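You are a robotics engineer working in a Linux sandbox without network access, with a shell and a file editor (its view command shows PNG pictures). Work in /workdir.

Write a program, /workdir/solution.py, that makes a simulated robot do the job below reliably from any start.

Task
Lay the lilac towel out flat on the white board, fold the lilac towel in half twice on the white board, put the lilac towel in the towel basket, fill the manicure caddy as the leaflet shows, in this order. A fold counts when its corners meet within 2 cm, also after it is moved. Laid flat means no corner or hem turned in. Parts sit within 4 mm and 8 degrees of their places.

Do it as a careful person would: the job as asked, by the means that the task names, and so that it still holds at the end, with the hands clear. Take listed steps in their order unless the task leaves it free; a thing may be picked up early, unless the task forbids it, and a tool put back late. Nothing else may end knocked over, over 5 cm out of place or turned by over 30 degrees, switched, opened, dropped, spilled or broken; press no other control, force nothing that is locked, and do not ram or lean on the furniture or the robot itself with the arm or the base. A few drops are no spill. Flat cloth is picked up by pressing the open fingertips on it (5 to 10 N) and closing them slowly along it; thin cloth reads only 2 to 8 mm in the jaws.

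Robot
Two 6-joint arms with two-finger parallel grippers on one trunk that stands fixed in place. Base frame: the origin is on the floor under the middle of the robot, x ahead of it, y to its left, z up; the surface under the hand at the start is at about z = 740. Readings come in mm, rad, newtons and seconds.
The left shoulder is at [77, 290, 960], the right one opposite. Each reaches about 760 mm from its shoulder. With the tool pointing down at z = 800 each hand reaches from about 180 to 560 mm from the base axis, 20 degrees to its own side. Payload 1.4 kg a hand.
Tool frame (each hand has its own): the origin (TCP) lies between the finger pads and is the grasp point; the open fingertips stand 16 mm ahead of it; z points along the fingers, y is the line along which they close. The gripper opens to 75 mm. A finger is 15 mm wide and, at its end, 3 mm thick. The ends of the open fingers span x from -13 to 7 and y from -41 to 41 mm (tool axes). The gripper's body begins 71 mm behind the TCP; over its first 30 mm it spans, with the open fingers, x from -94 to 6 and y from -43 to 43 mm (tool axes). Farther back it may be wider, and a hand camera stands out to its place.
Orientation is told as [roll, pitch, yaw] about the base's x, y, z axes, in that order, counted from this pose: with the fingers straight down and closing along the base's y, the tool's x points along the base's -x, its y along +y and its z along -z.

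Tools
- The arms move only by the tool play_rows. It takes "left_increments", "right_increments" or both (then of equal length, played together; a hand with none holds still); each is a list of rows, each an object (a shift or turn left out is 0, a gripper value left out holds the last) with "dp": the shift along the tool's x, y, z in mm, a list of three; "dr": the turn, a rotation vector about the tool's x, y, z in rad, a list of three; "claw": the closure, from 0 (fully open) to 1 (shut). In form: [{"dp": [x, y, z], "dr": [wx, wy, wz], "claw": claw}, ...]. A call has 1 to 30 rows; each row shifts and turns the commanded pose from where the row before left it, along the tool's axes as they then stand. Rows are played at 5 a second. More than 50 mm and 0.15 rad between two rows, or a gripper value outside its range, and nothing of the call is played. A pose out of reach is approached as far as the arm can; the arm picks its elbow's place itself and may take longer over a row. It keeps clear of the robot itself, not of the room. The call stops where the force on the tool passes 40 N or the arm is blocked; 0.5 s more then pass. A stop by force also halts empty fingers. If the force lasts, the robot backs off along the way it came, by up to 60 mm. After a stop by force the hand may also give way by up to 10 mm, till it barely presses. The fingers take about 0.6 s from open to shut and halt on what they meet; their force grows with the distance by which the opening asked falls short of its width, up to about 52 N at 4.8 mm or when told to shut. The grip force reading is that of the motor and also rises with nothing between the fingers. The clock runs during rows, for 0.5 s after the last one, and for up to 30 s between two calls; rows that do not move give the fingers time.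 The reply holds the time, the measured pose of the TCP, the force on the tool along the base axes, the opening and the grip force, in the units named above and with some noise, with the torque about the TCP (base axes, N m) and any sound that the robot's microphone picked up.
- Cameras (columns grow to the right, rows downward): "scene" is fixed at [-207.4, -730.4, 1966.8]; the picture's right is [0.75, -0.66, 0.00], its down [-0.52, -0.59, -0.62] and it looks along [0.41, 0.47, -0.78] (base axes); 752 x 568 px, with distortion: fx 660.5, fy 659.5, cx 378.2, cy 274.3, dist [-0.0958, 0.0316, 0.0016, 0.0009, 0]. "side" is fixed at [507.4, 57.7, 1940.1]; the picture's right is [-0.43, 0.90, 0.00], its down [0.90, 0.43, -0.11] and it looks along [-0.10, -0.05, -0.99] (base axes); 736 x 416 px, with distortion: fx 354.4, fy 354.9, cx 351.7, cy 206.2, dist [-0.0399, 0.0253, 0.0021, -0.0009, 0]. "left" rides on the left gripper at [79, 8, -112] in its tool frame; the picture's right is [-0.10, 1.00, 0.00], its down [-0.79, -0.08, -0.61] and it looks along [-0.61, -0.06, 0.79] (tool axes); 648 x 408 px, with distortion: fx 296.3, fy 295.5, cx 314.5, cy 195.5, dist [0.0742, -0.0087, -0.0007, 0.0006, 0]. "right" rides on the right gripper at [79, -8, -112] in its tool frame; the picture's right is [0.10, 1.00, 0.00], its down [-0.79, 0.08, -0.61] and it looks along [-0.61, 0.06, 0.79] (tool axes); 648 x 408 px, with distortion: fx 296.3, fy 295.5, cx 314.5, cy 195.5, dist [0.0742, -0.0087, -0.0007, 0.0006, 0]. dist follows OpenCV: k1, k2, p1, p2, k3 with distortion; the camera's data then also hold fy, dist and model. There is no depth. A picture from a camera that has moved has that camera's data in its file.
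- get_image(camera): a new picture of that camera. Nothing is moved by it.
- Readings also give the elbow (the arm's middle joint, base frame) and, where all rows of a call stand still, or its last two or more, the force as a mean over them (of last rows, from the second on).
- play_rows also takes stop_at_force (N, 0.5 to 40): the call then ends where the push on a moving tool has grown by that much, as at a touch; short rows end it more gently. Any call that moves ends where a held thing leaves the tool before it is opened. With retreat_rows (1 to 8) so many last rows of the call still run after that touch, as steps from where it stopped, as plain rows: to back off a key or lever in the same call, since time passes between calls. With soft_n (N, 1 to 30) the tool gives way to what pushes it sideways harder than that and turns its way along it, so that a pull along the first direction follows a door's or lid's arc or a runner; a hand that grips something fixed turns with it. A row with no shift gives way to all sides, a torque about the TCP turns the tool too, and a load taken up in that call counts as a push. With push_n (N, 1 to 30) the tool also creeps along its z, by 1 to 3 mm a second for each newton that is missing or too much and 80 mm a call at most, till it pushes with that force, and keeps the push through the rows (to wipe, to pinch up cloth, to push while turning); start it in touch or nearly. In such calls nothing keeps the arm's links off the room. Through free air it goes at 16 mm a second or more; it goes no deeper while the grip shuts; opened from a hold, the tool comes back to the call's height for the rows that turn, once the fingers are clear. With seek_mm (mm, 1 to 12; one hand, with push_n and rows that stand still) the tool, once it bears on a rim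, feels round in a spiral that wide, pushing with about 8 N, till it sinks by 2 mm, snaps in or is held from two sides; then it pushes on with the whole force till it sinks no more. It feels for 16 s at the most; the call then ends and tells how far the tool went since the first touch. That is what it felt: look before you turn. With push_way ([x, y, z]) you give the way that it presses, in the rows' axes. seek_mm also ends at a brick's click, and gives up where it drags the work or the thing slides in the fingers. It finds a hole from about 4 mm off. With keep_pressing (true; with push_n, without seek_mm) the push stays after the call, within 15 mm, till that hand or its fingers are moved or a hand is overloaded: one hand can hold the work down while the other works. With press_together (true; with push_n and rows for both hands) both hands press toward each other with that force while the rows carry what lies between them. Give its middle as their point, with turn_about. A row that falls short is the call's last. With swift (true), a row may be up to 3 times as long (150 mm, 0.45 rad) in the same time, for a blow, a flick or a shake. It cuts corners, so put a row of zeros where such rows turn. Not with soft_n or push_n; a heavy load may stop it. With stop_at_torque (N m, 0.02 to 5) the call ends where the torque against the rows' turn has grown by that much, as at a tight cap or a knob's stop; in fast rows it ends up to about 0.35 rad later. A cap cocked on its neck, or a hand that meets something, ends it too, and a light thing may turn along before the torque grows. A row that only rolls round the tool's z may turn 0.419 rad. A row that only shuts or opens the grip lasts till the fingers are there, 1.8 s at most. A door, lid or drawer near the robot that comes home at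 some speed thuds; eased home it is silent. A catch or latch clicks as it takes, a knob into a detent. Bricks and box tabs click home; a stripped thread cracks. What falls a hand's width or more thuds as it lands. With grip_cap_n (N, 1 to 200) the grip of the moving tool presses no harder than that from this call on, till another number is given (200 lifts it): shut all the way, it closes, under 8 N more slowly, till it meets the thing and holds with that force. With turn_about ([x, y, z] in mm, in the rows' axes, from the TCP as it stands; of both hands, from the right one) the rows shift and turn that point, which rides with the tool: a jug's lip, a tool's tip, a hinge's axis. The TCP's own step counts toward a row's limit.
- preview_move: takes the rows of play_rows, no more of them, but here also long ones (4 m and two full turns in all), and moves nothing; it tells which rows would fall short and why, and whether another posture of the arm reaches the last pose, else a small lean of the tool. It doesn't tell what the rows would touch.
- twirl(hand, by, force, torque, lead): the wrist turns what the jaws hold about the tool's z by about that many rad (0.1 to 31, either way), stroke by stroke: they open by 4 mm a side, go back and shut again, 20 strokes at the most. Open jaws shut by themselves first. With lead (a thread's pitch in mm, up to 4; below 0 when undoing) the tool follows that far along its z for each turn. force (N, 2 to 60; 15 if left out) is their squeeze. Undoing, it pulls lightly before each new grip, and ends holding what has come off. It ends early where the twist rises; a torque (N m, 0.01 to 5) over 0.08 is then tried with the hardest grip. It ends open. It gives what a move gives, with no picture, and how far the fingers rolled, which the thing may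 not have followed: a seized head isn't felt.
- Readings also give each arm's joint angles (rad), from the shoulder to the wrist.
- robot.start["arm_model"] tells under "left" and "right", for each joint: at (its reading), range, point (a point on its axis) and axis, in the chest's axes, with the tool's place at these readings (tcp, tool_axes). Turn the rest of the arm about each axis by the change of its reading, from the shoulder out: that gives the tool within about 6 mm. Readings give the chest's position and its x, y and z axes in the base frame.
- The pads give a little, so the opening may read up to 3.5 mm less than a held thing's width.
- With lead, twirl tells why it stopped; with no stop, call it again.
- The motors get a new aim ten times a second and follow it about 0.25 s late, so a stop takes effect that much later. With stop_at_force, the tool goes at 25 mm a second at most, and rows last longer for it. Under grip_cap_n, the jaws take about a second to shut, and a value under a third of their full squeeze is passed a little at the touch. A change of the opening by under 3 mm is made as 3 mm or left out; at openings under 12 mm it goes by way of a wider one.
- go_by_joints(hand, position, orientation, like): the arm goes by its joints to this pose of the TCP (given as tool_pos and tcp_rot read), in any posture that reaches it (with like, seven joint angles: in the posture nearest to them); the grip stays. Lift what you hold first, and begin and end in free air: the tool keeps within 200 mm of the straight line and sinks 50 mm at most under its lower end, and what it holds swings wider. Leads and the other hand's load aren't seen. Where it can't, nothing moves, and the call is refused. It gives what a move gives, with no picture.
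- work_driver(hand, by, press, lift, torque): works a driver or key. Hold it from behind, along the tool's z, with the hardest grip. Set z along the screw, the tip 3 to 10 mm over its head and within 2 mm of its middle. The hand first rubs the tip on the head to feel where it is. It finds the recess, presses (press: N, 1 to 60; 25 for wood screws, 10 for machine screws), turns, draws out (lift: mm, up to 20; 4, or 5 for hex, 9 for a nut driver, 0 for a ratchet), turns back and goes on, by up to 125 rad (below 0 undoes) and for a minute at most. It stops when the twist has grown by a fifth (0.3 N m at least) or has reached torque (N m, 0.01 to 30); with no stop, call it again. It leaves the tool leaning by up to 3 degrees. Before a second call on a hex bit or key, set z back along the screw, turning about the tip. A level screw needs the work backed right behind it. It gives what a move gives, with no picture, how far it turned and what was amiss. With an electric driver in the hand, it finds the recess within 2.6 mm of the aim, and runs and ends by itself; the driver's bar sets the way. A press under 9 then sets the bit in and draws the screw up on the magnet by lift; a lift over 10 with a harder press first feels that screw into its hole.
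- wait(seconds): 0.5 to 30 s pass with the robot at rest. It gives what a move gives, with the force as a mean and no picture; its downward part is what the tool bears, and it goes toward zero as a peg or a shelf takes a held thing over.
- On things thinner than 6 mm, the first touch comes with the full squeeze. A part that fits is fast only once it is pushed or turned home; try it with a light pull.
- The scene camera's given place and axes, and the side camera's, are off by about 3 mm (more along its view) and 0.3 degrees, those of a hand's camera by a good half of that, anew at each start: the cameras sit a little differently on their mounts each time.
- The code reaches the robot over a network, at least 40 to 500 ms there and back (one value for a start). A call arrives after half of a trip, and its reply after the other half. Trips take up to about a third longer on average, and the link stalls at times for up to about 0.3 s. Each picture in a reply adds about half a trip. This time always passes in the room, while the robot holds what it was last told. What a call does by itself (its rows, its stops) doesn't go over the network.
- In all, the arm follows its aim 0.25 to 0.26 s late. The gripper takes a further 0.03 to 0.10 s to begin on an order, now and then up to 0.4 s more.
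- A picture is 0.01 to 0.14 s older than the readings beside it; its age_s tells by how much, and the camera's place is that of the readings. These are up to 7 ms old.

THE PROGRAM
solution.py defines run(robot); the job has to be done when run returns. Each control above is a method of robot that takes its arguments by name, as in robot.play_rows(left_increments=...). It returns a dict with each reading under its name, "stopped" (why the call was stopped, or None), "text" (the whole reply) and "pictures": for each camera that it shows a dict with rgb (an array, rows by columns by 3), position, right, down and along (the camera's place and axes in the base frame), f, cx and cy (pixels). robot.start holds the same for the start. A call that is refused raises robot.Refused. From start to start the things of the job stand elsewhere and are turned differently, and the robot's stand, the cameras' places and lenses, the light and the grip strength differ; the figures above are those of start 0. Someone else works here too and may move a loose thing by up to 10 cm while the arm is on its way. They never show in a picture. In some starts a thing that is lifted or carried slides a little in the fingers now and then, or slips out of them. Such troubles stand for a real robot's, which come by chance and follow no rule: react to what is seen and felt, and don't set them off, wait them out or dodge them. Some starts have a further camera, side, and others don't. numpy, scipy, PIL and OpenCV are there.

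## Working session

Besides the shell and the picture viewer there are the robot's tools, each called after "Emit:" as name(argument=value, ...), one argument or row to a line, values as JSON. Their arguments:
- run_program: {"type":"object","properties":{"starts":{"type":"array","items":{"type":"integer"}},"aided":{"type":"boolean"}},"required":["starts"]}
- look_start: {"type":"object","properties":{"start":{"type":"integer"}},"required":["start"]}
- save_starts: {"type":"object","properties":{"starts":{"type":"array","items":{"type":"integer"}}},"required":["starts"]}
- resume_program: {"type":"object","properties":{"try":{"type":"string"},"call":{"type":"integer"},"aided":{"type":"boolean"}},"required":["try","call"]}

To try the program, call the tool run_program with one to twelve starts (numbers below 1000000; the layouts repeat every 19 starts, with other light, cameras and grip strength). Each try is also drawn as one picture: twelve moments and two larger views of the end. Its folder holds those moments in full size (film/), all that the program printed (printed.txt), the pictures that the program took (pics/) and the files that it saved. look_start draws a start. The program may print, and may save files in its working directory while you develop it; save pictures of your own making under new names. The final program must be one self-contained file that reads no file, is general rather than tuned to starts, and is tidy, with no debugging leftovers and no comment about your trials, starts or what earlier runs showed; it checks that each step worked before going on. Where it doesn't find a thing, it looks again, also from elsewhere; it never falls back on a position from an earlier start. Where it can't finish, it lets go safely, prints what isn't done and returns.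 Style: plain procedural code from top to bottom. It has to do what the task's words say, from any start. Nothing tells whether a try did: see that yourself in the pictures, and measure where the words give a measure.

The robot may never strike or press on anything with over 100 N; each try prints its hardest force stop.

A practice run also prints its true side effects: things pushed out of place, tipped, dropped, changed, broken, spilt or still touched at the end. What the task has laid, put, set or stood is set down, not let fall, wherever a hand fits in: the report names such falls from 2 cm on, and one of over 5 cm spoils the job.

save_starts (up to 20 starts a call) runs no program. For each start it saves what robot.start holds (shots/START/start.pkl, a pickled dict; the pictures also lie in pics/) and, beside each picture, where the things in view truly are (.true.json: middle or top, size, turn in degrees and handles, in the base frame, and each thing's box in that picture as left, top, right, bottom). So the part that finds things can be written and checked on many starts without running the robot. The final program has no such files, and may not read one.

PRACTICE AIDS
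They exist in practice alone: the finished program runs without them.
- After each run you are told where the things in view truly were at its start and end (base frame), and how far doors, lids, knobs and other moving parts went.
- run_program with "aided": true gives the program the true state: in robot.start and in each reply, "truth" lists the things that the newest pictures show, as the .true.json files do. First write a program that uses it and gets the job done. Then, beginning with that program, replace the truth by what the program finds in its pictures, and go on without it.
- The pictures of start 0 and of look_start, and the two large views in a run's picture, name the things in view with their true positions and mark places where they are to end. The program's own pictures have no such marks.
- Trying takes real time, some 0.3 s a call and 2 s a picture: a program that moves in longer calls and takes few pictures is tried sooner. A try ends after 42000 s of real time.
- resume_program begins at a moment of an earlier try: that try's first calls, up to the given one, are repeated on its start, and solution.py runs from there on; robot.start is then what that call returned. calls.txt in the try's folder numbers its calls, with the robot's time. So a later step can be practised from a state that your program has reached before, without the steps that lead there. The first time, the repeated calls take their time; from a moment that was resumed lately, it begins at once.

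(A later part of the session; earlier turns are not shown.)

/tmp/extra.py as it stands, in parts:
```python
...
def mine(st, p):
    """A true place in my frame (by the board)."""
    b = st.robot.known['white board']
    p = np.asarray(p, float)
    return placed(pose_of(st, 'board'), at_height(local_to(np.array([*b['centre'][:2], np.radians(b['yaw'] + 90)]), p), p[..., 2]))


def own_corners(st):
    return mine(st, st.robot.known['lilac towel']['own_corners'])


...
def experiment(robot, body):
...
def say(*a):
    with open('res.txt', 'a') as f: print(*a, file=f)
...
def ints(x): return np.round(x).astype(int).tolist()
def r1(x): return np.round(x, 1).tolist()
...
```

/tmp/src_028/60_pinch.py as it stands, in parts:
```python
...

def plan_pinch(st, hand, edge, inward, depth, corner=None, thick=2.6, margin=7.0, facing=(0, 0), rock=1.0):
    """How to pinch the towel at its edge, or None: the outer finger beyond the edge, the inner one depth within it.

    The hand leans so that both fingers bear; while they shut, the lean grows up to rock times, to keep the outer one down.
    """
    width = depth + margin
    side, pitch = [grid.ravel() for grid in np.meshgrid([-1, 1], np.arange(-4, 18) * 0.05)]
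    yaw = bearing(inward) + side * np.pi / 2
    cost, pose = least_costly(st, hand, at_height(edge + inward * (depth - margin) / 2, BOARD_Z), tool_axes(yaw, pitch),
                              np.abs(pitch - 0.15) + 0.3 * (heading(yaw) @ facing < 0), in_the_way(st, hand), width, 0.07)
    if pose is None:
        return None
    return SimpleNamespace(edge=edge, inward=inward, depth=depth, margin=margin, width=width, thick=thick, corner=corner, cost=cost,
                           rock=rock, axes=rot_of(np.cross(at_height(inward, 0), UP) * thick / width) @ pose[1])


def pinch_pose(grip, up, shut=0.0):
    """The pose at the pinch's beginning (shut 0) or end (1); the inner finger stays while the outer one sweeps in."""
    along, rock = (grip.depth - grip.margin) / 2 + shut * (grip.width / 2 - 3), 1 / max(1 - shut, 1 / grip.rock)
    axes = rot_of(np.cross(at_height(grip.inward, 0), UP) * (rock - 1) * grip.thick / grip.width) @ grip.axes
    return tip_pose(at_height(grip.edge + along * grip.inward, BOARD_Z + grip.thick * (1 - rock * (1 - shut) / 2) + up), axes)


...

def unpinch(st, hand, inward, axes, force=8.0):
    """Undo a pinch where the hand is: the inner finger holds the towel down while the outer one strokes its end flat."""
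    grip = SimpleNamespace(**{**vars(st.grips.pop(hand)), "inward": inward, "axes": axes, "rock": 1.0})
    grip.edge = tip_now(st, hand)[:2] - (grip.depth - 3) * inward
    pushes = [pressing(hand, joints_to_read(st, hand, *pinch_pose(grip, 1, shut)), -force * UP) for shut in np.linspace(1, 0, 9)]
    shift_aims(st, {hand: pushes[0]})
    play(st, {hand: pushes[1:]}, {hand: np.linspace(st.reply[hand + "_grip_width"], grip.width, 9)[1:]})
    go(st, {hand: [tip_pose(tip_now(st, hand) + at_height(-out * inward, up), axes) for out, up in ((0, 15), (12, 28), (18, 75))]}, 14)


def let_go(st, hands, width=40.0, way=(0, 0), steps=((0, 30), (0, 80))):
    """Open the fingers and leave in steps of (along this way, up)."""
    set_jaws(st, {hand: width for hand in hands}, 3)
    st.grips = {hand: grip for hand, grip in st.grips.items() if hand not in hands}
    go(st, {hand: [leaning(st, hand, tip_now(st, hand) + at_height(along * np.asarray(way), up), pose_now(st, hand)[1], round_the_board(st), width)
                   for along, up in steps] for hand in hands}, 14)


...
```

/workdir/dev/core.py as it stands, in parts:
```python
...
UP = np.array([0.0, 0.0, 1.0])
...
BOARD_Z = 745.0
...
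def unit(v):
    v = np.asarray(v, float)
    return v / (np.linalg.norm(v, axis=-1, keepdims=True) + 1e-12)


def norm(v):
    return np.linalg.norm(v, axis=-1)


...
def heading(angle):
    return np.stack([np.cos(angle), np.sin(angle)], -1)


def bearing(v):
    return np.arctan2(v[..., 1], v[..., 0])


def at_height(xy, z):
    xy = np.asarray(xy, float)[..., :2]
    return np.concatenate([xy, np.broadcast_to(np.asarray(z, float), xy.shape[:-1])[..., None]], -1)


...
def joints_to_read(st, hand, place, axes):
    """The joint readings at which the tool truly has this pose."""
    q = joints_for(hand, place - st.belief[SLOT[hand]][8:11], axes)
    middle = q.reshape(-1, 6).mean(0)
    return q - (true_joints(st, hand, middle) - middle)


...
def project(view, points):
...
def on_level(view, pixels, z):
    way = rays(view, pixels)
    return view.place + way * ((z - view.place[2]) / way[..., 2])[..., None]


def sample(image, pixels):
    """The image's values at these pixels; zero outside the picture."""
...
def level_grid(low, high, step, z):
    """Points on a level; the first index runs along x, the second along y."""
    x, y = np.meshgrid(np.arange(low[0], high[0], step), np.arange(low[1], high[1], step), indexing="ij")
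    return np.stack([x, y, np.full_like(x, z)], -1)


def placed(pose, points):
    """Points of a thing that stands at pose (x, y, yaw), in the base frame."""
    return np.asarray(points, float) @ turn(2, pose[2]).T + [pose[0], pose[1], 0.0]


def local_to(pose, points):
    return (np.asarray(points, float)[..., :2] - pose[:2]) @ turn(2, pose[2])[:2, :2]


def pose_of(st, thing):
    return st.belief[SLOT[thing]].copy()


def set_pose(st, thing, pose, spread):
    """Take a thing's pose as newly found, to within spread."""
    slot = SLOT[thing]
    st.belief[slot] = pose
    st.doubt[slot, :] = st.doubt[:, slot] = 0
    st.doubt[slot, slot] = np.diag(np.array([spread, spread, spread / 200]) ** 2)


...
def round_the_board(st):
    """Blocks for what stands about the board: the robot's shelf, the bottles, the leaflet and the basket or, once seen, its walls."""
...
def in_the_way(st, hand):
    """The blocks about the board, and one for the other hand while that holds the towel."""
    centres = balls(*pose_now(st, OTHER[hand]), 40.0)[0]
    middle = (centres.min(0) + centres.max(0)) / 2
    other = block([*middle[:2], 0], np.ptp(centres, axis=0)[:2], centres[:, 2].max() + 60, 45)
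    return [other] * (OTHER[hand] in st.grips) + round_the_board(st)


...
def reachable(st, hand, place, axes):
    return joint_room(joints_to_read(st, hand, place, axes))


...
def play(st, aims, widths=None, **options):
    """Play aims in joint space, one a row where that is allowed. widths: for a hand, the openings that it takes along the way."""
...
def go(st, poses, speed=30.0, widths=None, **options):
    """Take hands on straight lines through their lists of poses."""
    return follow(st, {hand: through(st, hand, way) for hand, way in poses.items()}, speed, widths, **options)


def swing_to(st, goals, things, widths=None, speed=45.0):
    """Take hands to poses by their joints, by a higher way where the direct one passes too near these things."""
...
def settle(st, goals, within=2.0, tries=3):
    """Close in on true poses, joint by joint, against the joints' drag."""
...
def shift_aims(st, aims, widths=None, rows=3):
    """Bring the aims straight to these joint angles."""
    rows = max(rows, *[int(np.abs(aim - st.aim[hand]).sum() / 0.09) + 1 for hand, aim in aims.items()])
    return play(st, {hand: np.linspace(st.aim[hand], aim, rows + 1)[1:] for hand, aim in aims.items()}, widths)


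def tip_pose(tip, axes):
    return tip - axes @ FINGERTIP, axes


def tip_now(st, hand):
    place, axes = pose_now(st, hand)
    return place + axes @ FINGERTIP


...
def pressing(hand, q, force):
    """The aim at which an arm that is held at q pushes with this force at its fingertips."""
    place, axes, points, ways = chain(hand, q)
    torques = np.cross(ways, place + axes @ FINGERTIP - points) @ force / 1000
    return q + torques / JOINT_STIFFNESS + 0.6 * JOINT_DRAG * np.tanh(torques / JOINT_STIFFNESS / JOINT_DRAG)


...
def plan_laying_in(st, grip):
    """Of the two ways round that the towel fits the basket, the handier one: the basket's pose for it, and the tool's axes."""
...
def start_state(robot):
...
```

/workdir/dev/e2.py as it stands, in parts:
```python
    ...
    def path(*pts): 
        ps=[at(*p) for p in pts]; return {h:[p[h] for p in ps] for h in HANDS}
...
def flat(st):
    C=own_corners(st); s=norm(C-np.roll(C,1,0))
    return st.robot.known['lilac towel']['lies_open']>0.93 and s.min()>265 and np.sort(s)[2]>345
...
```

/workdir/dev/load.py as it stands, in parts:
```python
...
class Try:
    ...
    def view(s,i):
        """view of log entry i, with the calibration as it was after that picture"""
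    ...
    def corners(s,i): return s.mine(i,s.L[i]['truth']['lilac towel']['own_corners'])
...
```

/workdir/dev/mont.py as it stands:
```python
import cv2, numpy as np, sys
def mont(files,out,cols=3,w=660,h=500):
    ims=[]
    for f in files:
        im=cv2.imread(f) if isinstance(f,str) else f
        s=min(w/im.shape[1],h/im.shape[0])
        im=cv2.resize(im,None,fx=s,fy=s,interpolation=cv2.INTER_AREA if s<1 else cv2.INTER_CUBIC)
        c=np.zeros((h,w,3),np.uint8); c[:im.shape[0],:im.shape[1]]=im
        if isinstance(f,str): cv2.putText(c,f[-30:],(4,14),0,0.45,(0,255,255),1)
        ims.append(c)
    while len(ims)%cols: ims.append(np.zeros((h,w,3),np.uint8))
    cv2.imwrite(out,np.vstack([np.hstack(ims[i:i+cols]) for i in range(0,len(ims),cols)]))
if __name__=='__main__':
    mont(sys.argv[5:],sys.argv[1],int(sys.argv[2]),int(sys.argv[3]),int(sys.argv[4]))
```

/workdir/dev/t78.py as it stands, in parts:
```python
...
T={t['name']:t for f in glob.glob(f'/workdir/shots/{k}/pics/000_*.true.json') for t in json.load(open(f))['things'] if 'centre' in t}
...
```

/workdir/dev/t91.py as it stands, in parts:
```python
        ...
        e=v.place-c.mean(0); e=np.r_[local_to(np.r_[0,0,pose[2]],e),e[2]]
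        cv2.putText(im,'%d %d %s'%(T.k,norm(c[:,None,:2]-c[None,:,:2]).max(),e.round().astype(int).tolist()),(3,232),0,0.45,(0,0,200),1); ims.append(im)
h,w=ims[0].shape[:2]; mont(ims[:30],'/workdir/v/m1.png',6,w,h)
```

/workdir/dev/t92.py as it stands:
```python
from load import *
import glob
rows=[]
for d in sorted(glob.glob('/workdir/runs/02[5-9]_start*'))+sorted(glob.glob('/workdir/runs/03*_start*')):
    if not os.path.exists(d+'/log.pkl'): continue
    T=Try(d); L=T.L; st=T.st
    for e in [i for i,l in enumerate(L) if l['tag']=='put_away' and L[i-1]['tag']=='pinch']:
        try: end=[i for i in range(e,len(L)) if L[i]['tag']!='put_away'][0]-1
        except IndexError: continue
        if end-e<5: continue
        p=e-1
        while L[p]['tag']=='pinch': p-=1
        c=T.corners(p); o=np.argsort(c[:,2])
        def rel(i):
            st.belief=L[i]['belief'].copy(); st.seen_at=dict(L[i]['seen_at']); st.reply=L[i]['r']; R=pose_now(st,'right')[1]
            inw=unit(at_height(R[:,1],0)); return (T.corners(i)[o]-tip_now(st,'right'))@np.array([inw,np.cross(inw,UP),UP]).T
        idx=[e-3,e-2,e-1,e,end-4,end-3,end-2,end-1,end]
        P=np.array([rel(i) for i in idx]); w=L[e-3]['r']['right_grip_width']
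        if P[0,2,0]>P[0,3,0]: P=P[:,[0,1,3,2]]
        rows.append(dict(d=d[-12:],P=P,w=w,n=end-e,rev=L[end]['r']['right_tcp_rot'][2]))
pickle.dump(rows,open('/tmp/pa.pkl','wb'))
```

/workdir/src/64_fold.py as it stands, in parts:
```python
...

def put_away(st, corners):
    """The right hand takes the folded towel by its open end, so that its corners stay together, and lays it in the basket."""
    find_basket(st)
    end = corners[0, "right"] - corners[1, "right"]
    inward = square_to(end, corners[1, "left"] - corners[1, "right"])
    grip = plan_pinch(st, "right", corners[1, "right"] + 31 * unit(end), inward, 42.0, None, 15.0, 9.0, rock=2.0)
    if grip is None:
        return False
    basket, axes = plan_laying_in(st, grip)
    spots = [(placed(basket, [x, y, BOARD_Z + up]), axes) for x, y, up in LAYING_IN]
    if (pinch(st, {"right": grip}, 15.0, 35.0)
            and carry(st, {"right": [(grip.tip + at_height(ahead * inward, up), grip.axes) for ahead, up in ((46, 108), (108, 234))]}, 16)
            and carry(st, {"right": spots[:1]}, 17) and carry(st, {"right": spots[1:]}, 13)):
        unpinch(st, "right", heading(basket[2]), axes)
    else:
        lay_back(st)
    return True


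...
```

```bash
cd /workdir; cp /tmp/src_029/* src/; grep -h "box" runs/028_start*/res.txt runs/030_start19*/res.txt | cut -c1-220 | head -20; cat dev/mk.sh dev/build.py; cat dev/fake.py | head -70; diff /tmp/src_025/64_fold.py /tmp/src_029/64_fold.py
```

```text
STACK 18 [[4, 6], [-8, -7], [0, 5]] [3, 8, 8, 20] box [[-55, -64], [119, -52], [101, 86], [-72, 50]]
STACK 18 [[5, 5], [0, -8], [11, 7]] [3, 3, 9, 30] box [[87, -90], [99, 56], [-56, 66], [-84, -46]]
STACK 13 [[5, -5], [6, 0], [13, 1]] [3, 9, 15, 25] box [[-46, -72], [120, -51], [99, 86], [-73, 57]]
STACK 26 [[0, 1], [-26, -6], [-4, 5]] [3, 9, 17, 19] box [[-115, -55], [65, -63], [61, 66], [-112, 78]]
STACK 23 [[2, -17], [-11, -18], [1, 2]] [3, 22, 28, 42] box [[-67, -73], [103, -59], [86, 80], [-94, 52]]
STACK 28 [[22, 13], [1, -6], [3, 7]] [3, 22, 22, 41] box [[-80, -80], [76, -60], [52, 85], [-99, 57]]
STACK 21 [[6, 9], [-2, 1], [13, 16]] [3, 8, 12, 21] box [[-68, -62], [113, -51], [90, 86], [-86, 39]]
STACK 16 [[3, 3], [-1, -7], [7, 8]] [3, 8, 13, 20] box [[-68, -65], [120, -53], [89, 83], [-74, 57]]
STACK 31 [[18, 7], [13, 4], [20, 24]] [5, 24, 28, 31] box [[100, -72], [101, 67], [-79, 68], [-75, -60]]
STACK 14 [[5, -3], [10, -10], [12, -2]] [3, 8, 12, 25] box [[56, -68], [72, 61], [-105, 76], [-115, -62]]
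STACK 15 [[5, 1], [13, -7], [11, 4]] [3, 9, 13, 20] box [[-102, -79], [71, -60], [66, 71], [-115, 58]]
STACK 20 [[3, 8], [-4, 4], [3, 20]] [3, 9, 15, 24] box [[-92, -61], [90, -74], [87, 65], [-94, 46]]
STACK 26 [[2, -3], [24, 4], [25, 7]] [3, 8, 26, 33] box [[93, -83], [107, 55], [-55, 67], [-73, -62]]
STACK 7 [[7, -2], [4, -3], [6, 1]] [3, 9, 16, 24] box [[-51, -66], [117, -45], [93, 91], [-62, 60]]
STACK 11 [[5, -4], [-3, -11], [5, -3]] [3, 9, 15, 28] box [[-55, -62], [119, -57], [111, 82], [-56, 70]]
STACK 17 [[3, 1], [-3, -13], [6, 2]] [4, 9, 21, 21] box [[116, -72], [123, 65], [-58, 73], [-66, -52]]
STACK 46 [[-21, -42], [-22, -39], [-15, -27]] [3, 9, 18, 25] box [[-71, -59], [108, -54], [101, 82], [-74, 52]]
#!/bin/bash
# mk.sh experiment.py : solution.py = src + rig + experiment
cd /workdir; cat dev/rig.py "$@" > /tmp/extra.py; python3 dev/build.py /tmp/extra.py; python3 -m py_compile solution.py
import glob,sys
def source(upto='99'):
    return ''.join(open(f).read() for f in sorted(glob.glob('/workdir/src/*.py')) if f.split('/')[-1][:2]<=upto)
if __name__=='__main__':
    s=source(sys.argv[2] if len(sys.argv)>2 else '99')
    open('/workdir/dev/core.py','w').write(s)
    if len(sys.argv)>1:
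        open('/workdir/solution.py','w').write(s+(open(sys.argv[1]).read() if sys.argv[1]!='-' else ''))
# kinematic stand-in robot to catch coding errors: python3 dev/fake.py START
import sys,pickle,os,json,importlib.util,numpy as np
sys.path.insert(0,'/workdir/dev')
k=int(sys.argv[1]); os.makedirs(f'/tmp/fake_start{k}',exist_ok=True); os.chdir(f'/tmp/fake_start{k}')
spec=importlib.util.spec_from_file_location('sol','/workdir/solution.py'); S=importlib.util.module_from_spec(spec); spec.loader.exec_module(S)
class Fake:
    class Refused(Exception): pass
    def __init__(s):
        s.start=pickle.load(open(f'/workdir/shots/{k}/start.pkl','rb')); T={}
        for c in ('side','scene','left','right'):
            for t in json.load(open(f'/workdir/shots/{k}/pics/000_{c}.true.json'))['things']:
                if 'centre' in t: T[t['name']]=t
        if os.environ.get('FLAT'):
            b=T['white board']['centre']; T['lilac towel'].update(lies_open=1.0,centre=[b[0],b[1],748],own_corners=[[b[0]+x,b[1]+y,748] for x,y in ((-140,180),(-140,-180),(140,-180),(140,180))])
        s.T=T; s.held=None; s.B=S.leaflet_order(); s.start['truth']=list(T.values()); s.r={a:b for a,b in s.start.items() if a!='pictures'}; s.r['stopped']=None; s.r['text']=''
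        s.start['pictures']={n:dict(p) for n,p in s.start['pictures'].items()}
        s.pose={h:S.read_pose(s.start,h) for h in S.HANDS}; s.seat={}
        for h in S.HANDS:
            v=S.raw_view(h,s.start['pictures'][h]); p,R=s.pose[h]; s.seat[h]=(R.T@(v.place-p),R.T@v.axes)
        for n,p in s.start['pictures'].items(): p['rgb']=s.render(S.raw_view(n,p))
    def play_rows(s,left_increments=None,right_increments=None,**kw):
        s.r=dict(s.r)
        for h,rows in (('left',left_increments),('right',right_increments)):
            if not rows: continue
            assert len(rows)<=30
            p,R=s.pose[h]
            for row in rows:
                assert S.norm(row.get('dp',[0,0,0]))<=50 and S.norm(row.get('dr',[0,0,0]))<=0.15,row
                p=p+R@row.get('dp',[0,0,0]); R=R@S.rot_of(row.get('dr',[0,0,0]))
                if 'claw' in row: s.r[h+'_grip_width']=s.jaws(h,p,R,75*(1-row['claw']))
                if s.held and h=='left':
                    b,off,w=s.held; f=p+R@off; s.T[S.NAMES[b.name]]['centre']=(np.r_[f[:2],max(f[2],743)]+[0,0,b.height/2]).tolist(); s.axis=R@s.ax
            s.pose[h]=(p,R); s.r[h+'_tool_pos']=p.tolist(); s.r[h+'_tcp_rot']=S.Rotation.from_matrix(R@S.tool_axes(0,0).T).as_euler('xyz').tolist(); n=len(rows)
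        s.r['t']+=n*0.2+0.7; s.r['truth']=list(s.T.values())
        return s.r
    def foot(s,b): t=s.T[S.NAMES[b.name]]; return np.array(t['centre'])-[0,0,b.height/2]
    def jaws(s,h,p,R,w):
        if h!='left': return max(2,w)
        if s.held:
            if w<=s.held[2]: return s.held[2]
            t=s.T[S.NAMES[s.held[0].name]]; t['centre'][2]=(748 if t['centre'][1]>s.T['white board']['centre'][1]+230 else 745)+s.held[0].height/2; s.held=None
        for b in s.B:
            f=s.foot(b); th=2*(b.cap if p[2]-f[2]>b.neck else b.radius)
            if S.norm((p-f)[:2])<8 and p[2]-f[2]<b.height and w<th: s.held=(b,(f-p)@R,th); s.ax=S.UP@R; return th
        return max(2,w)
    def render(s,v):
        W=np.array([220.,205,185]); col=lambda n: tuple(map(float,W*np.exp(S.TINTS[n][2]-(S.TINTS[n][0]+S.TINTS[n][1])/3+np.array([S.TINTS[n][0],0,S.TINTS[n][1]]))))
        im=np.zeros(v.rgb.shape,np.uint8); im[:]=(190,140,85)
        def poly(P,c,dense=True):
            P=np.asarray(P,float)
            if dense: P=np.concatenate([np.linspace(a,b,40) for a,b in zip(P,np.roll(P,-1,0))])
            L=(P-v.place)@v.axes; P=P[(L[:,2]>15)&(S.norm(L[:,:2])<1.48*L[:,2])]
            if len(P)>2: q=np.int32(S.project(v,P)*16); S.cv2.fillPoly(im,[q if dense else S.cv2.convexHull(q)],c,S.cv2.LINE_8,4)
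        pose=lambda t,d=0: [*t['centre'][:2],np.radians(t['yaw']+d)]
        poly(S.placed(pose(s.T['white board'],90),S.at_height(S.rectangle(S.BOARD_SIZE),745)),tuple(W))
        k=s.T['towel basket']; kp=[*k['centre'][:2],np.radians((k['yaw']+45)%90-45)]
        poly(S.placed(kp,S.at_height(S.rectangle((280,240)),784)),(70,45,30)); poly(S.placed(kp,S.at_height(S.rectangle((248,208)),745)),(170,135,90))
        im=np.where((im==(70,45,30)).all(-1,keepdims=True),im*np.random.default_rng(0).uniform(0.2,1.8,im.shape[:2]+(1,)),im).astype(np.uint8)
        poly(s.T['lilac towel'].get('shape',s.T['lilac towel']['own_corners']),(170,125,175))
        c=pose(s.T['manicure caddy']); poly(S.placed(c,S.at_height(S.rectangle(S.CADDY_SIZE),766)),col('wood'))
        for b in s.B: poly(S.placed(c,S.at_height(b.socket,766)+S.ring(32)*(b.radius+1.2)),col(b.tint),False)
        for b in sorted(s.B,key=lambda b:-S.norm((s.foot(b)-v.place)[:2])):
            f=s.foot(b); ax=s.axis if s.held and s.held[0] is b else S.UP
            for (r,lo,hi),t in zip(b.tiers,(b.tint,b.cap_tint)):
                if f[2]>746 and not s.held or (s.held and s.held[0] is not b and f[2]>746): lo=max(lo,18)
                poly(np.concatenate([f+S.ring(32)*r+z*ax for z in (lo,hi)]),tuple(0.85*x for x in col(t)) if lo<30 else col(t),False)
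        return im
    def preview_move(s,**k): return dict(text='')
    def go_by_joints(s,**k): return s.r
    def wait(s,seconds): return s.r
3,7c3,4
< # Flat, halved and quartered: the sides along the board's x and y, and the height of the outline.
< SHAPES = (((TOWEL_SHORT + 3, TOWEL_LONG + 3), CLOTH_Z), ((140.0, TOWEL_LONG), 753.0), ((143.0, 186.0), 762.0))
< 
< # In the second fold the inner ply runs ahead of the outer one; the first fold leaves it short by as much.
< PLY_LEAD = {"left": -10.0, "right": 4.0}
---
> # In the second fold the inner ply runs ahead of the outer one, so the first fold sets it back: (short of the far hem, inward).
> PLY_SETBACK = {"left": (0.0, 8.0), "right": (-2.0, -4.0)}
71c68,69
<         offsets[hand] = ((grip.tip[:2] - grip.corner) @ hems[hand] - PLY_LEAD[hand]) * hem - (HEM_DEPTH - 2) * square_to(hem, grip.inward)
---
>         short, inward = PLY_SETBACK[hand]
>         offsets[hand] = ((grip.tip[:2] - grip.corner) @ hems[hand] + inward) * hem - (HEM_DEPTH + short) * square_to(hem, grip.inward)
91c89
<     offset = (0.5 * (grip.tip[:2] - corner) @ back + 26) * back - 55 * hem
---
>     offset = (0.5 * (grip.tip[:2] - corner) @ back + 27) * back - 56 * hem
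114d111
<     st.flaws = fit
159c156
<             and carry(st, {"right": spots[:1]}, 22) and carry(st, {"right": spots[1:]}, 13)):
---
>             and carry(st, {"right": spots[:1]}, 17) and carry(st, {"right": spots[1:]}, 13)):
171c168
<         if as_rectangle(st, views[-1], *SHAPES[2], st.basket + [0, 0, np.pi / 2], BASKET_SIZE[::-1] - 8):
---
>         if as_rectangle(st, views[-1], 2, st.basket + [0, 0, np.pi / 2], BASKET_SIZE[::-1] - 8):
181c178
<             corners = as_rectangle(st, views[-1], *SHAPES[stage], pose_of(st, "board"))
---
>             corners = as_rectangle(st, views[-1], stage, pose_of(st, "board"))
196c193
<     for _ in range(30):
---
>     for _ in range(40):
```

```bash
cd /workdir; python3 - <<'E'
import re
p='src/60_pinch.py'; s=open(p).read()
old=s[s.index('def unpinch('):s.index('def let_go(')]
new='''def stroke_open(st, hand, grip, force):
    """Press down and open the fingers: the inner one stays while the outer one strokes away from it."""
    pushes = [pressing(hand, joints_to_read(st, hand, *pinch_pose(grip, 1, shut)), -force * UP) for shut in np.linspace(1, 0, 9)]
    shift_aims(st, {hand: pushes[0]})
    play(st, {hand: pushes[1:]}, {hand: np.linspace(st.reply[hand + "_grip_width"], grip.width, 9)[1:]})


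def unpinch(st, hand, inward, axes):
    """Undo a pinch where the hand is: the inner finger holds the towel down while the outer one strokes its end flat."""
    grip = SimpleNamespace(**{**vars(st.grips.pop(hand)), "inward": inward, "axes": axes, "rock": 1.0})
    grip.edge = tip_now(st, hand)[:2] - (grip.depth - 3) * inward
    stroke_open(st, hand, grip, 8.0)
    go(st, {hand: [tip_pose(tip_now(st, hand) + at_height(-out * inward, up), axes) for out, up in ((0, 15), (12, 28), (18, 75))]}, 14)


'''
s=s.replace(old,new)
s=s.replace("facing=(0, 0), rock=1.0):","facing=(0, 0), rock=1.0, things=None):")
s=s.replace("""    side, pitch = [grid.ravel()""","""    things = in_the_way(st, hand) if things is None else things
    side, pitch = [grid.ravel()""")
s=s.replace("< 0), in_the_way(st, hand), width, 0.07)","< 0), things, width, 0.07)")
open(p,'w').write(s)
p='src/64_fold.py'; s=open(p).read()
s=s.replace('''def put_away(st, corners):''','''def square_up(st, edge, outward, width=38.0, force=4.0):
    """Push the plies flush, up to edge: the shut fingers go down beside them and open, so that one's back strokes against them."""
    grip = plan_pinch(st, "right", edge, outward, width, None, 0.0, 0.0, things=[])
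    if grip is None or not swing_to(st, {"right": pinch_pose(grip, 70, 1)}, round_the_board(st), {"right": 6.0}):
        return
    settle(st, {"right": pinch_pose(grip, 50, 1)}, 2.5, 1)
    if go(st, {"right": [pinch_pose(grip, 3, 1)]}, 14):
        stroke_open(st, "right", grip, force)
    go(st, {"right": [pinch_pose(grip, up, 0.6) for up in (12, 70)]}, 14, {"right": 0.4 * width})


def put_away(st, corners):''')
open(p,'w').write(s)
E
cat > dev/e18.py <<'E'
# resumed right after the put-away: square the plies
def basket_truth(st):
    b = st.robot.known['towel basket']; c = own_corners(st).mean(0)
    board = st.robot.known['white board']; yaw = np.radians(b['yaw'] - board['yaw'] - 90) + pose_of(st, 'board')[2]
    pose = np.r_[mine(st, b['centre'])[:2], (yaw + np.pi / 4) % (np.pi / 2) - np.pi / 4]
    return pose if local_to(pose, c)[0] < 0 else pose + [0, 0, np.pi]
def stack(st, B, tag):
    c = own_corners(st)[ORDER]; l = local_to(B, c)
    say('%-8s spread %2.0f' % (tag, norm(c[:, None, :2] - c[None, :, :2]).max()), 'x', ints(l[:, 0]), 'y', ints(l[:, 1]), 'z', ints(c[:, 2] - BOARD_Z),
        'tip', ints(at_height(local_to(B, tip_now(st, 'right')), tip_now(st, 'right')[2] - BOARD_Z)), 'w %.1f' % st.reply['right_grip_width'], 'F', ints(st.reply['right_force']),
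        'basket', r1(local_to(B, mine(st, st.robot.known['towel basket']['centre']))))
ORDER = []
def body(st):
    st.basket = B = basket_truth(st); ORDER[:] = np.argsort(own_corners(st)[:, 2]); stack(st, B, 'begin')
    inner = play
    def watched(st, *a, **k):
        r = inner(st, *a, **k); stack(st, B, ' play'); return r
    globals()['play'] = watched
    square_up(st, placed(B, [-49, -50, 0])[:2], heading(B[2] - np.pi / 2)); stack(st, B, 'squared')
    x = local_to(B, own_corners(st))[:, 0].max()
    square_up(st, placed(B, [x, -30, 0])[:2], heading(B[2] + np.pi)); stack(st, B, 'ended')
def run(robot): experiment(robot, body)
E
sh dev/mk.sh dev/e18.py; python3 - <<'E'
import pickle,glob
for d in sorted(glob.glob('/workdir/runs/02[58]_start*')):
    L=pickle.load(open(d+'/log.pkl','rb'))
    print(d[-12:],[(l['n'],round(l['r']['t'])) for i,l in enumerate(L[:-1]) if l['tag']=='put_away' and L[i+1]['tag'] not in('put_away','pinch','find_basket') and 't' in l['r']])
E
tail -8 runs/028_start187/calls.txt; ls runs | grep -v '_start[0-9]*$' | head; grep -l resumed runs/*/res.txt | head
```

```text
025_start145 [(121, 271)]
025_start146 []
025_start147 [(118, 269)]
025_start148 [(263, 633)]
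025_start149 [(143, 342)]
025_start150 [(117, 255)]
025_start151 [(116, 261), (265, 594)]
025_start152 [(118, 290)]
025_start153 [(143, 314)]
025_start154 [(124, 272), (281, 635)]
025_start155 [(120, 267)]
025_start156 [(116, 276)]
028_start169 []
028_start171 [(170, 435)]
028_start172 [(154, 394)]
028_start174 [(186, 451)]
028_start175 [(111, 280)]
028_start177 [(115, 266)]
028_start180 [(115, 284)]
028_start181 [(117, 284)]
028_start183 [(116, 272), (284, 680)]
028_start184 [(116, 286), (269, 687)]
028_start185 [(115, 272)]
028_start187 [(209, 558)]
278 721.2 s get_image
279 724.7 s play_rows
280 725.0 s get_image
281 726.7 s play_rows
282 732.3 s play_rows
283 734.5 s play_rows
284 736.1 s play_rows
285 739.2 s play_rows
runs/007_start14/res.txt
runs/008_start14/res.txt
runs/009_start14/res.txt
runs/010_start14/res.txt
runs/018_start118/res.txt
runs/019_start118/res.txt
runs/020_start118/res.txt
runs/021_start118/res.txt
runs/022_start118/res.txt
runs/023_start118/res.txt
```

```bash
cd /workdir; python3 dev/build.py; cd dev; cat > t96.py <<'E'
from load import *
seen=set()
for k in range(19):
    start=pickle.load(open(f'/workdir/shots/{k}/start.pkl','rb')); st=start_state(SimpleNamespace(start=start)); T={}
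    for c in ('side','scene','left','right'):
        f=f'/workdir/shots/{k}/pics/000_{c}.true.json'
        if os.path.exists(f):
            for t in json.load(open(f))['things']:
                if 'centre' in t: T[t['name']]=t
    b=T['white board']; set_pose(st,'board',[*b['centre'][:2],np.radians(b['yaw']+90)],5.0); b=T['towel basket']
    st.basket=np.r_[b['centre'][:2],np.radians((b['yaw']+45)%90-45)]
    grip=SimpleNamespace(inward=np.array([0,1.]),width=51.)
    grip=plan_pinch(st,'right',np.array([480,-170.]),np.array([0,1.]),42.0,None,15.0,9.0,rock=2.0)
    B,axes=plan_laying_in(st,grip); out=[]
    for e,o in ((placed(B,[-49,-50,0])[:2],heading(B[2]-np.pi/2)),(placed(B,[-58,-30,0])[:2],heading(B[2]+np.pi))):
        g=plan_pinch(st,'right',e,o,38.0,None,0.0,0.0,things=[])
        out.append(None if g is None else 'cost %.2f x-axis %s z %s room %.2f %.2f'%(g.cost,np.round(local_to(np.r_[0,0,B[2]],g.axes[:,0]),1),np.round(local_to(np.r_[0,0,B[2]],g.axes[:,2]),2),reachable(st,'right',*pinch_pose(g,70,1)),reachable(st,'right',*pinch_pose(g,0,1))))
    print(k,np.round(B,1),*out,sep=' | ')
E
python3 t96.py
```

```text
0 | [ 441.  -447.    -0.1] | cost 0.00 x-axis [-1.  0.] z [ 0.1 -0. ] room 0.68 0.90 | cost 0.00 x-axis [0. 1.] z [-0.  -0.1] room 0.76 0.86
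1 | [ 371. -391.   -0.] | cost 0.00 x-axis [-1.  0.] z [ 0.1 -0. ] room 0.84 0.77 | cost 0.00 x-axis [-0.  1.] z [ 0.  -0.1] room 0.57 0.46
2 | [ 387.  -353.     0.1] | cost 0.00 x-axis [-1. -0.] z [0.1 0. ] room 0.83 0.80 | cost 0.00 x-axis [-0. -1.] z [0.  0.1] room 0.05 0.05
3 | [ 483.  -445.    -0.1] | cost 0.00 x-axis [-1.  0.] z [ 0.1 -0. ] room 0.59 0.80 | cost 0.00 x-axis [0. 1.] z [-0.  -0.1] room 0.69 0.87
4 | [ 334.  -305.     3.2] | cost 0.00 x-axis [1. 0.] z [-0.1 -0. ] room 0.83 0.86 | cost 0.00 x-axis [-0. -1.] z [0.  0.1] room 0.45 0.45
5 | [ 433. -405.   -0.] | cost 0.00 x-axis [-1.  0.] z [ 0.1 -0. ] room 0.74 0.97 | cost 0.00 x-axis [-0. -1.] z [0.  0.1] room 0.06 0.06
6 | [ 343.  -398.     3.2] | cost 0.00 x-axis [1. 0.] z [-0.1 -0. ] room 0.83 0.87 | cost 0.00 x-axis [-0. -1.] z [0.  0.1] room 0.64 0.66
7 | [ 429.  -352.    -0.1] | cost 0.00 x-axis [-1. -0.] z [0.1 0. ] room 0.81 0.90 | cost 0.00 x-axis [-0. -1.] z [0.  0.1] room 0.33 0.33
Traceback (most recent call last):
  File "/workdir/dev/t96.py", line 14, in <module>
    B,axes=plan_laying_in(st,grip); out=[]
           ~~~~~~~~~~~~~~^^^^^^^^^
  File "/workdir/dev/core.py", line 1510, in plan_laying_in
    axes = turned(grip, grip.inward, heading(pose[2])) @ turn(1, pitch)
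                        ^^^^^^^^^^^
AttributeError: 'NoneType' object has no attribute 'inward'
```

Emit:
resume_program(
  try="025_start145",
  call=121,
  aided=true,
)

```text
start 145: the program ran to its end; ended at 298 s after 12 calls; force stops 0; side effects: none; picture: runs/031_start145/film.png
truly, at the start (base frame, mm): lilac towel middle [513.0, -53.0, 763.0], its own corners [[437.0, 25.0, 748.0], [428.0, -103.0, 748.0], [589.0, -93.0, 748.0], [524.0, 34.0, 748.0]], 32% lying open; white board top [471.0, -54.0, 744.0], turned -88.0 degrees; towel basket top [442.0, -452.0, 745.0], turned -92.0 degrees; manicure caddy middle [579.0, 328.0, 753.0], turned 10.0 degrees; base coat bottle middle [291.0, 299.0, 776.0], turned 155.0 degrees; red lacquer bottle middle [362.0, 358.0, 780.0], turned -14.0 degrees; plum lacquer bottle middle [407.0, 375.0, 780.0], turned 11.0 degrees; top coat bottle middle [290.0, 412.0, 776.0], turned -108.0 degrees; remover bottle middle [414.0, 230.0, 789.0], turned -90.0 degrees; cuticle oil bottle middle [289.0, 238.0, 781.0], turned 99.0 degrees; hand cream pot middle [414.0, 305.0, 771.0], turned -90.0 degrees; white board middle [471.0, -54.0, 742.0], turned -88.0 degrees; bottle tray middle [381.0, 305.0, 744.0], turned -90.0 degrees; towel basket middle [442.0, -452.0, 762.0], turned -92.0 degrees
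truly, at the end (base frame, mm): lilac towel middle [474.0, -446.0, 759.0], its own corners [[397.0, -514.0, 765.0], [390.0, -494.0, 748.0], [392.0, -502.0, 753.0], [388.0, -512.0, 763.0]], 26% lying open; white board top [471.0, -54.0, 744.0], turned -88.0 degrees; towel basket top [442.0, -452.0, 745.0], turned -92.0 degrees; manicure caddy middle [579.0, 328.0, 753.0], turned 10.0 degrees; base coat bottle middle [291.0, 299.0, 776.0], turned 155.0 degrees; red lacquer bottle middle [362.0, 358.0, 780.0], turned -14.0 degrees; plum lacquer bottle middle [407.0, 375.0, 780.0], turned 11.0 degrees; top coat bottle middle [290.0, 412.0, 776.0], turned -108.0 degrees; remover bottle middle [414.0, 230.0, 789.0], turned -90.0 degrees; cuticle oil bottle middle [289.0, 238.0, 781.0], turned 99.0 degrees; hand cream pot middle [414.0, 305.0, 771.0], turned -90.0 degrees; towel basket middle [442.0, -452.0, 762.0], turned -92.0 degrees; bottle tray middle [381.0, 305.0, 744.0], turned -90.0 degrees; white board middle [471.0, -54.0, 742.0], turned -88.0 degrees
```

```bash
cd /workdir; cat $(ls -d runs/03[1-9]_start* | tail -1)/res.txt
```

```text
resumed from /workdir/runs/025_start145 121 271.2 271.2
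begin    spread 18 x [-43, -43, -52, -45] y [-47, -53, -63, -65] z [3, 8, 17, 20] tip [-67, -22, 81] w 51.5 F [0, 0, 0] basket [0.0, 0.0]
 play    spread 18 x [-43, -43, -52, -45] y [-47, -53, -63, -65] z [3, 8, 17, 20] tip [-50, -85, 67] w 6.0 F [-4, 2, 0] basket [0.0, 0.0]
 play    spread 18 x [-43, -43, -52, -45] y [-47, -53, -63, -65] z [3, 8, 17, 20] tip [-48, -86, 55] w 6.0 F [2, 0, 1] basket [0.0, 0.0]
 play    spread 18 x [-43, -43, -52, -45] y [-47, -53, -63, -65] z [3, 8, 17, 20] tip [-51, -87, 0] w 6.0 F [-3, 1, 3] basket [0.0, 0.0]
 play    spread 18 x [-43, -43, -52, -45] y [-47, -53, -63, -65] z [3, 8, 17, 20] tip [-50, -86, -1] w 6.0 F [-1, 0, 3] basket [0.0, 0.0]
 play    spread  9 x [-47, -45, -52, -43] y [-43, -46, -46, -45] z [3, 7, 17, 20] tip [-49, -76, 0] w 38.0 F [1, -3, 6] basket [0.0, 0.0]
 play    spread 18 x [-49, -46, -54, -45] y [-44, -52, -61, -62] z [3, 7, 17, 20] tip [-50, -79, 66] w 15.1 F [0, 1, -2] basket [0.0, 0.0]
squared  spread 18 x [-49, -46, -54, -45] y [-44, -52, -61, -62] z [3, 7, 17, 20] tip [-50, -79, 66] w 15.1 F [0, 1, -2] basket [0.0, 0.0]
 play    spread 18 x [-49, -46, -54, -45] y [-44, -52, -61, -62] z [3, 7, 17, 20] tip [-80, -30, 68] w 6.0 F [2, -2, 0] basket [0.0, 0.0]
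 play    spread 18 x [-49, -46, -54, -45] y [-44, -52, -61, -62] z [3, 7, 17, 20] tip [-82, -29, 53] w 6.0 F [0, 0, 0] basket [0.0, 0.0]
 play    spread 18 x [-49, -46, -54, -45] y [-44, -52, -61, -62] z [3, 7, 17, 20] tip [-81, -31, 0] w 6.0 F [1, 1, 1] basket [0.0, 0.0]
 play    spread 18 x [-49, -46, -54, -45] y [-44, -52, -61, -62] z [3, 7, 17, 20] tip [-81, -31, -1] w 6.0 F [0, 0, 4] basket [0.0, 0.0]
 play    spread 21 x [-48, -45, -46, -40] y [-44, -52, -61, -63] z [3, 8, 15, 19] tip [-75, -31, -1] w 37.7 F [-4, 0, 4] basket [0.0, 0.0]
 play    spread 21 x [-51, -48, -52, -43] y [-44, -52, -62, -64] z [3, 8, 18, 20] tip [-73, -30, 68] w 14.8 F [0, 0, -1] basket [0.0, 0.0]
ended    spread 21 x [-51, -48, -52, -43] y [-44, -52, -62, -64] z [3, 8, 18, 20] tip [-73, -30, 68] w 14.8 F [0, 0, -1] basket [0.0, 0.0]
```

```bash
cd /workdir; cp /tmp/src_029/* src/; python3 dev/build.py; for r in 011 012 013 014 015 016 017 018 019 020 021 022 023 024 025 027 028 030; do f=$(ls runs/${r}_start*/solution.py 2>/dev/null | head -1); [ -n "$f" ] && { echo "== $r $(ls -d runs/${r}_start* | wc -l)"; awk '/^def put_away/{p=1} p&&/plan_pinch/{print; exit}' $f | cut -c1-170; grep -h "^ *put_away" runs/${r}_start*/res.txt 2>/dev/null | grep -o "spread [0-9]*" | awk '{printf "%s ",$2}'; echo; }; done
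```

```text
== 011 12

== 012 12

== 013 12
    grip = plan_pinch(st, "right", corners[1, "right"] + 0.42 * end, inward, 50.0, None, 12.0, 12.0)

== 014 12
    grip = plan_pinch(st, "right", corners[1, "right"] + 0.42 * end, inward, 50.0, None, 12.0, 12.0)
25 15 32 57 17 9 21 
== 015 12
    grip = plan_pinch(st, "right", corners[1, "right"] + END_INSET * unit(end), inward, 50.0, None, 12.0, 12.0)
21 23 136 18 117 29 20 16 16 13 
== 016 12
    grip = plan_pinch(st, "right", corners[1, "right"] + 45 * unit(end), inward, 45.0, None, 11.0, 9.0, rock=2.0)
21 
== 017 12
    grip = plan_pinch(st, "right", corners[1, "right"] + 45 * unit(end), inward, 56.0, None, 15.0, 9.0, rock=1.6)
34 18 36 
== 018 1
    grip = plan_pinch(st, "right", corners[1, "right"] + 45 * unit(end), inward, 56.0, None, 15.0, 9.0, rock=1.6)

== 019 1
    grip = plan_pinch(st, "right", corners[1, "right"] + 45 * unit(end), inward, 56.0, None, 15.0, 9.0, rock=1.6)

== 020 1
    grip = plan_pinch(st, "right", corners[1, "right"] + 45 * unit(end), inward, 56.0, None, 15.0, 9.0, rock=1.6)

== 021 1
    grip = plan_pinch(st, "right", corners[1, "right"] + 45 * unit(end), inward, 56.0, None, 15.0, 9.0, rock=1.6)

== 022 1
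    grip = plan_pinch(st, "right", corners[1, "right"] + 45 * unit(end), inward, 56.0, None, 15.0, 9.0, rock=1.6)

== 023 1
    grip = plan_pinch(st, "right", corners[1, "right"] + 45 * unit(end), inward, 56.0, None, 15.0, 9.0, rock=1.6)

== 024 12
    grip = plan_pinch(st, "right", corners[1, "right"] + 45 * unit(end), inward, 56.0, None, 15.0, 9.0, rock=1.6)

== 025 12
    grip = plan_pinch(st, "right", corners[1, "right"] + 45 * unit(end), inward, 42.0, None, 15.0, 9.0, rock=2.0)
18 15 19 15 15 13 16 17 13 14 13 16 34 
== 028 12
    grip = plan_pinch(st, "right", corners[1, "right"] + 45 * unit(end), inward, 44.0, None, 15.0, 9.0, rock=2.0)
18 18 13 26 23 28 21 16 31 14 15 20 26 
== 030 12
    grip = plan_pinch(st, "right", corners[1, "right"] + 31 * unit(end), inward, 42.0, None, 15.0, 9.0, rock=2.0)
97 66 86 23 17 94 12 7 11 17 46 
```

```bash
cd /workdir/dev; cat > t97.py <<'E'
from load import *
ims=[]
for tag in ('snap basket end','snap board end'):
  for d in sorted(glob.glob(f'/workdir/runs/030_start*')):
    T=Try(d); L=T.L
    for j in T.shots:
        if L[j]['tag']!=tag: continue
        v=T.view(j); c=T.corners(j); box=T.mine(j,L[j]['truth']['lilac towel']['corners'])[:,:2]; m=box.mean(0)
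        ways=unit(box-np.roll(box,1,0)); a=ways[norm(box-np.roll(box,1,0)).argmax()]; a=a*np.sign(a@(m-c[:,:2].mean(0)))
        pose=np.r_[np.median(c[:,:2],0),bearing(a)]; g=placed(pose,level_grid((-35,-30),(55,66),0.4,757)); im=sample(v.rgb,project(v,g))[...,::-1]
        ref=np.median(im[170:220,170:220].reshape(-1,3),0); im=np.clip(im/ref*200,0,255).astype(np.uint8).copy()
        for p in c:
            q=(local_to(pose,on_level(v,project(v,p),757))+(35,30))/0.4
            cv2.circle(im,(int(q[1]),int(q[0])),2,[(255,0,0),(0,160,0),(0,200,255),(0,0,255)][int((c[:,2]<p[2]).sum())],-1)
        e=v.place-c.mean(0); e=np.r_[local_to(np.r_[0,0,pose[2]],e),e[2]]
        cv2.putText(im,'%d %d %s'%(T.k,norm(c[:,None,:2]-c[None,:,:2]).max(),e.round().astype(int).tolist()),(3,218),0,0.45,(0,0,200),1); ims.append(im)
h,w=ims[0].shape[:2]; mont(ims[:24],'/workdir/v/m1.png',6,w,h)
E
python3 t97.py
```

```text
(no output)
```

View /workdir/v/m1.png

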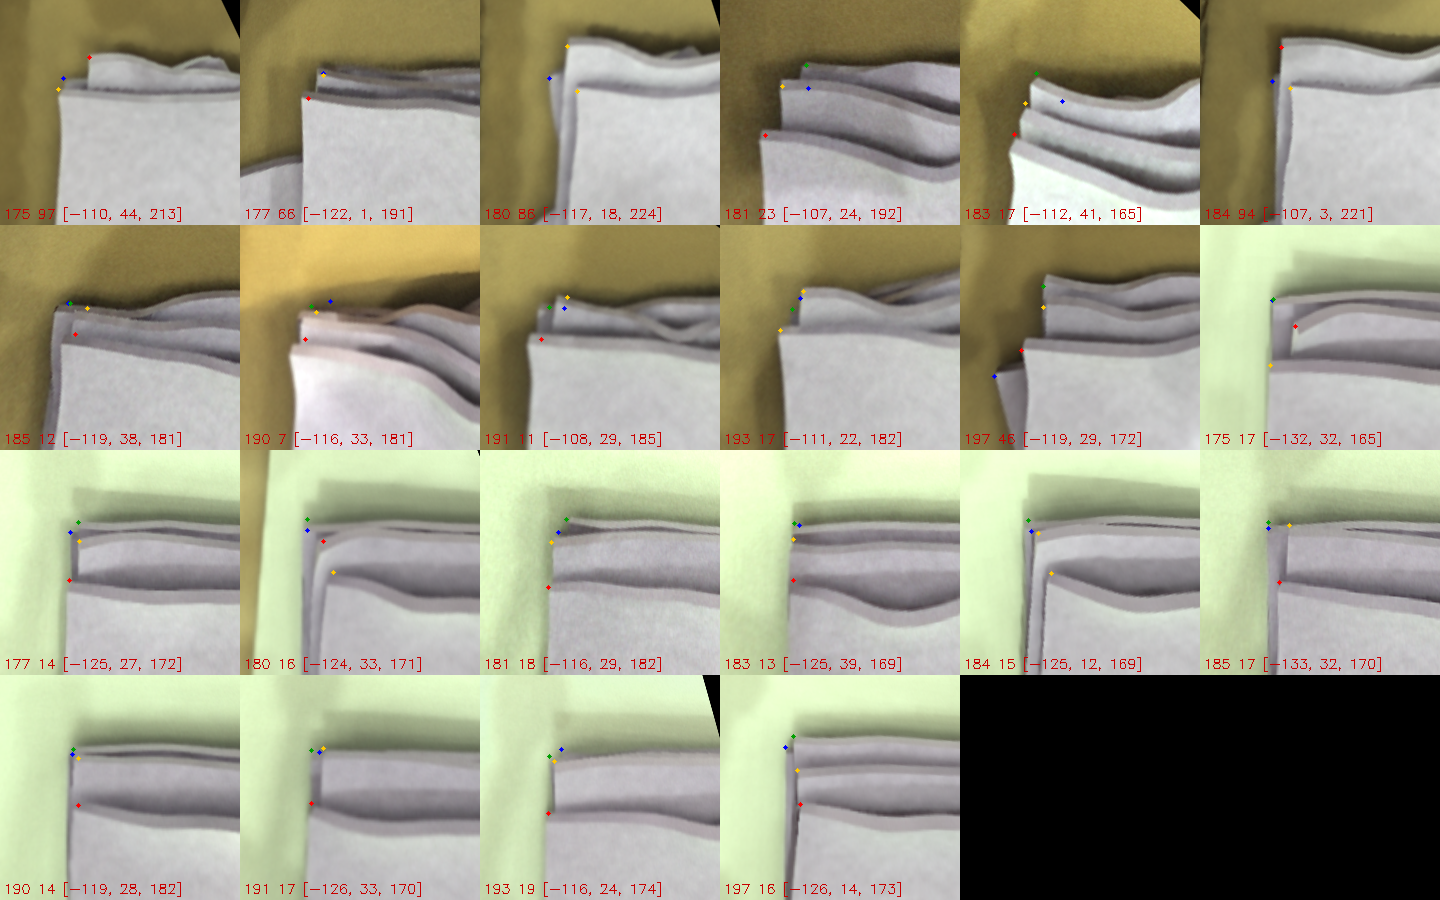

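```bash
cd /workdir/dev; python3 t92.py; python3 - <<'E'
import pickle,numpy as np
np.set_printoptions(precision=1,suppress=True,linewidth=220)
R=pickle.load(open('/tmp/pa.pkl','rb')); rng=np.random.default_rng(0)
sp=lambda c: np.linalg.norm(c[...,:,None,:2]-c[...,None,:,:2],axis=-1).max((-1,-2))
res=[]
for run in ('025','028','030'):
    S=[r for r in R if r['d'][:3]==run and r['w']<56 and sp(r['P'][-1])<30]; P=np.array([r['P'][-1,:,:2] for r in S]); P-=P.mean(1,keepdims=True); res.append(P-P.mean(0))
res=np.concatenate(res).reshape(-1,8); C=res.T@res/(len(res)-3)
N=0.9*rng.multivariate_normal(np.zeros(8),C,20000).reshape(-1,4,2)
z=np.array([3,8.5,16,22.])+rng.normal(size=(20000,4))*[0.3,0.7,3,3]; zn=np.array([3,8.5,16,22.])
for name,m in (('029',np.array([[1,-3],[1,0],[-6,0.5],[4,3]])),('y0',np.array([[1,-1],[1,2],[-6,-2],[4,1]])),('back',np.array([[1,0.5],[1,3.5],[-6,-3.5],[4,-0.5]]))):
  P=m+N; s=sp(P); print(name,'fail %.3f'%(s>20).mean())
  for el,side in ((90,0),(58,0),(45,0),(50,1)):
    k=1/np.tan(np.radians(el)); A=P.copy(); A[...,0]+=k*z*(0.7 if side else 1); A[...,1]-=k*z*0.7*side
    vis=np.ones((len(P),4),bool)
    for i in range(3):
        for j in range(i+1,4): vis[:,i]&=~((A[:,j,0]<A[:,i,0]+2)&(A[:,j,1]>A[:,i,1]-2))
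    E=A.copy(); E[...,0]-=k*zn*(0.7 if side else 1); E[...,1]+=k*zn*0.7*side; E+=rng.normal(size=E.shape)*1.3
    V=(np.linalg.norm(E[:,:,None]-E[:,None],axis=-1)*(vis[:,:,None]&vis[:,None])).max((1,2))
    print('  el',el,side,*['thr %d: redo %.2f fail %.3f |'%(t,(V>t).mean(),(s[V<=t]>20).mean()) for t in (16,18,20)])
E
```

```text
029 fail 0.150
  el 90 0 thr 16: redo 0.28 fail 0.057 | thr 18: redo 0.18 fail 0.061 | thr 20: redo 0.11 fail 0.074 |
  el 58 0 thr 16: redo 0.37 fail 0.034 | thr 18: redo 0.24 fail 0.046 | thr 20: redo 0.15 fail 0.063 |
  el 45 0 thr 16: redo 0.43 fail 0.022 | thr 18: redo 0.30 fail 0.035 | thr 20: redo 0.19 fail 0.054 |
  el 50 1 thr 16: redo 0.38 fail 0.035 | thr 18: redo 0.25 fail 0.043 | thr 20: redo 0.15 fail 0.060 |
y0 fail 0.150
  el 90 0 thr 16: redo 0.33 fail 0.020 | thr 18: redo 0.22 fail 0.025 | thr 20: redo 0.14 fail 0.041 |
  el 58 0 thr 16: redo 0.37 fail 0.013 | thr 18: redo 0.26 fail 0.024 | thr 20: redo 0.17 fail 0.041 |
  el 45 0 thr 16: redo 0.42 fail 0.011 | thr 18: redo 0.30 fail 0.024 | thr 20: redo 0.20 fail 0.041 |
  el 50 1 thr 16: redo 0.39 fail 0.014 | thr 18: redo 0.27 fail 0.020 | thr 20: redo 0.17 fail 0.037 |
back fail 0.185
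  el 90 0 thr 16: redo 0.38 fail 0.009 | thr 18: redo 0.28 fail 0.014 | thr 20: redo 0.19 fail 0.034 |
  el 58 0 thr 16: redo 0.41 fail 0.007 | thr 18: redo 0.30 fail 0.015 | thr 20: redo 0.21 fail 0.036 |
  el 45 0 thr 16: redo 0.45 fail 0.008 | thr 18: redo 0.34 fail 0.017 | thr 20: redo 0.24 fail 0.039 |
  el 50 1 thr 16: redo 0.43 fail 0.007 | thr 18: redo 0.31 fail 0.011 | thr 20: redo 0.21 fail 0.029 |
```

```bash
cd /workdir/dev; python3 - <<'E'
import pickle,glob,collections
C=collections.Counter()
for d in sorted(glob.glob('/workdir/runs/0[123]*_start*')):
    try: L=pickle.load(open(d+'/log.pkl','rb'))
    except Exception: continue
    for l in L:
        if l['call']=='get_image' and (l['tag'].startswith('snap') or l['tag']=='in_basket'): C[d.split('/')[-1][:3],l['tag']]+=1
for k in sorted(C): print(k,C[k])
E
```

```text
('017', 'in_basket') 4
('025', 'in_basket') 15
('025', 'snap basket above') 13
('025', 'snap basket outside') 13
('025', 'snap board above') 13
('025', 'snap board outside') 13
('028', 'in_basket') 18
('028', 'snap basket above') 13
('030', 'in_basket') 15
('030', 'snap basket end') 11
('030', 'snap board end') 11
```

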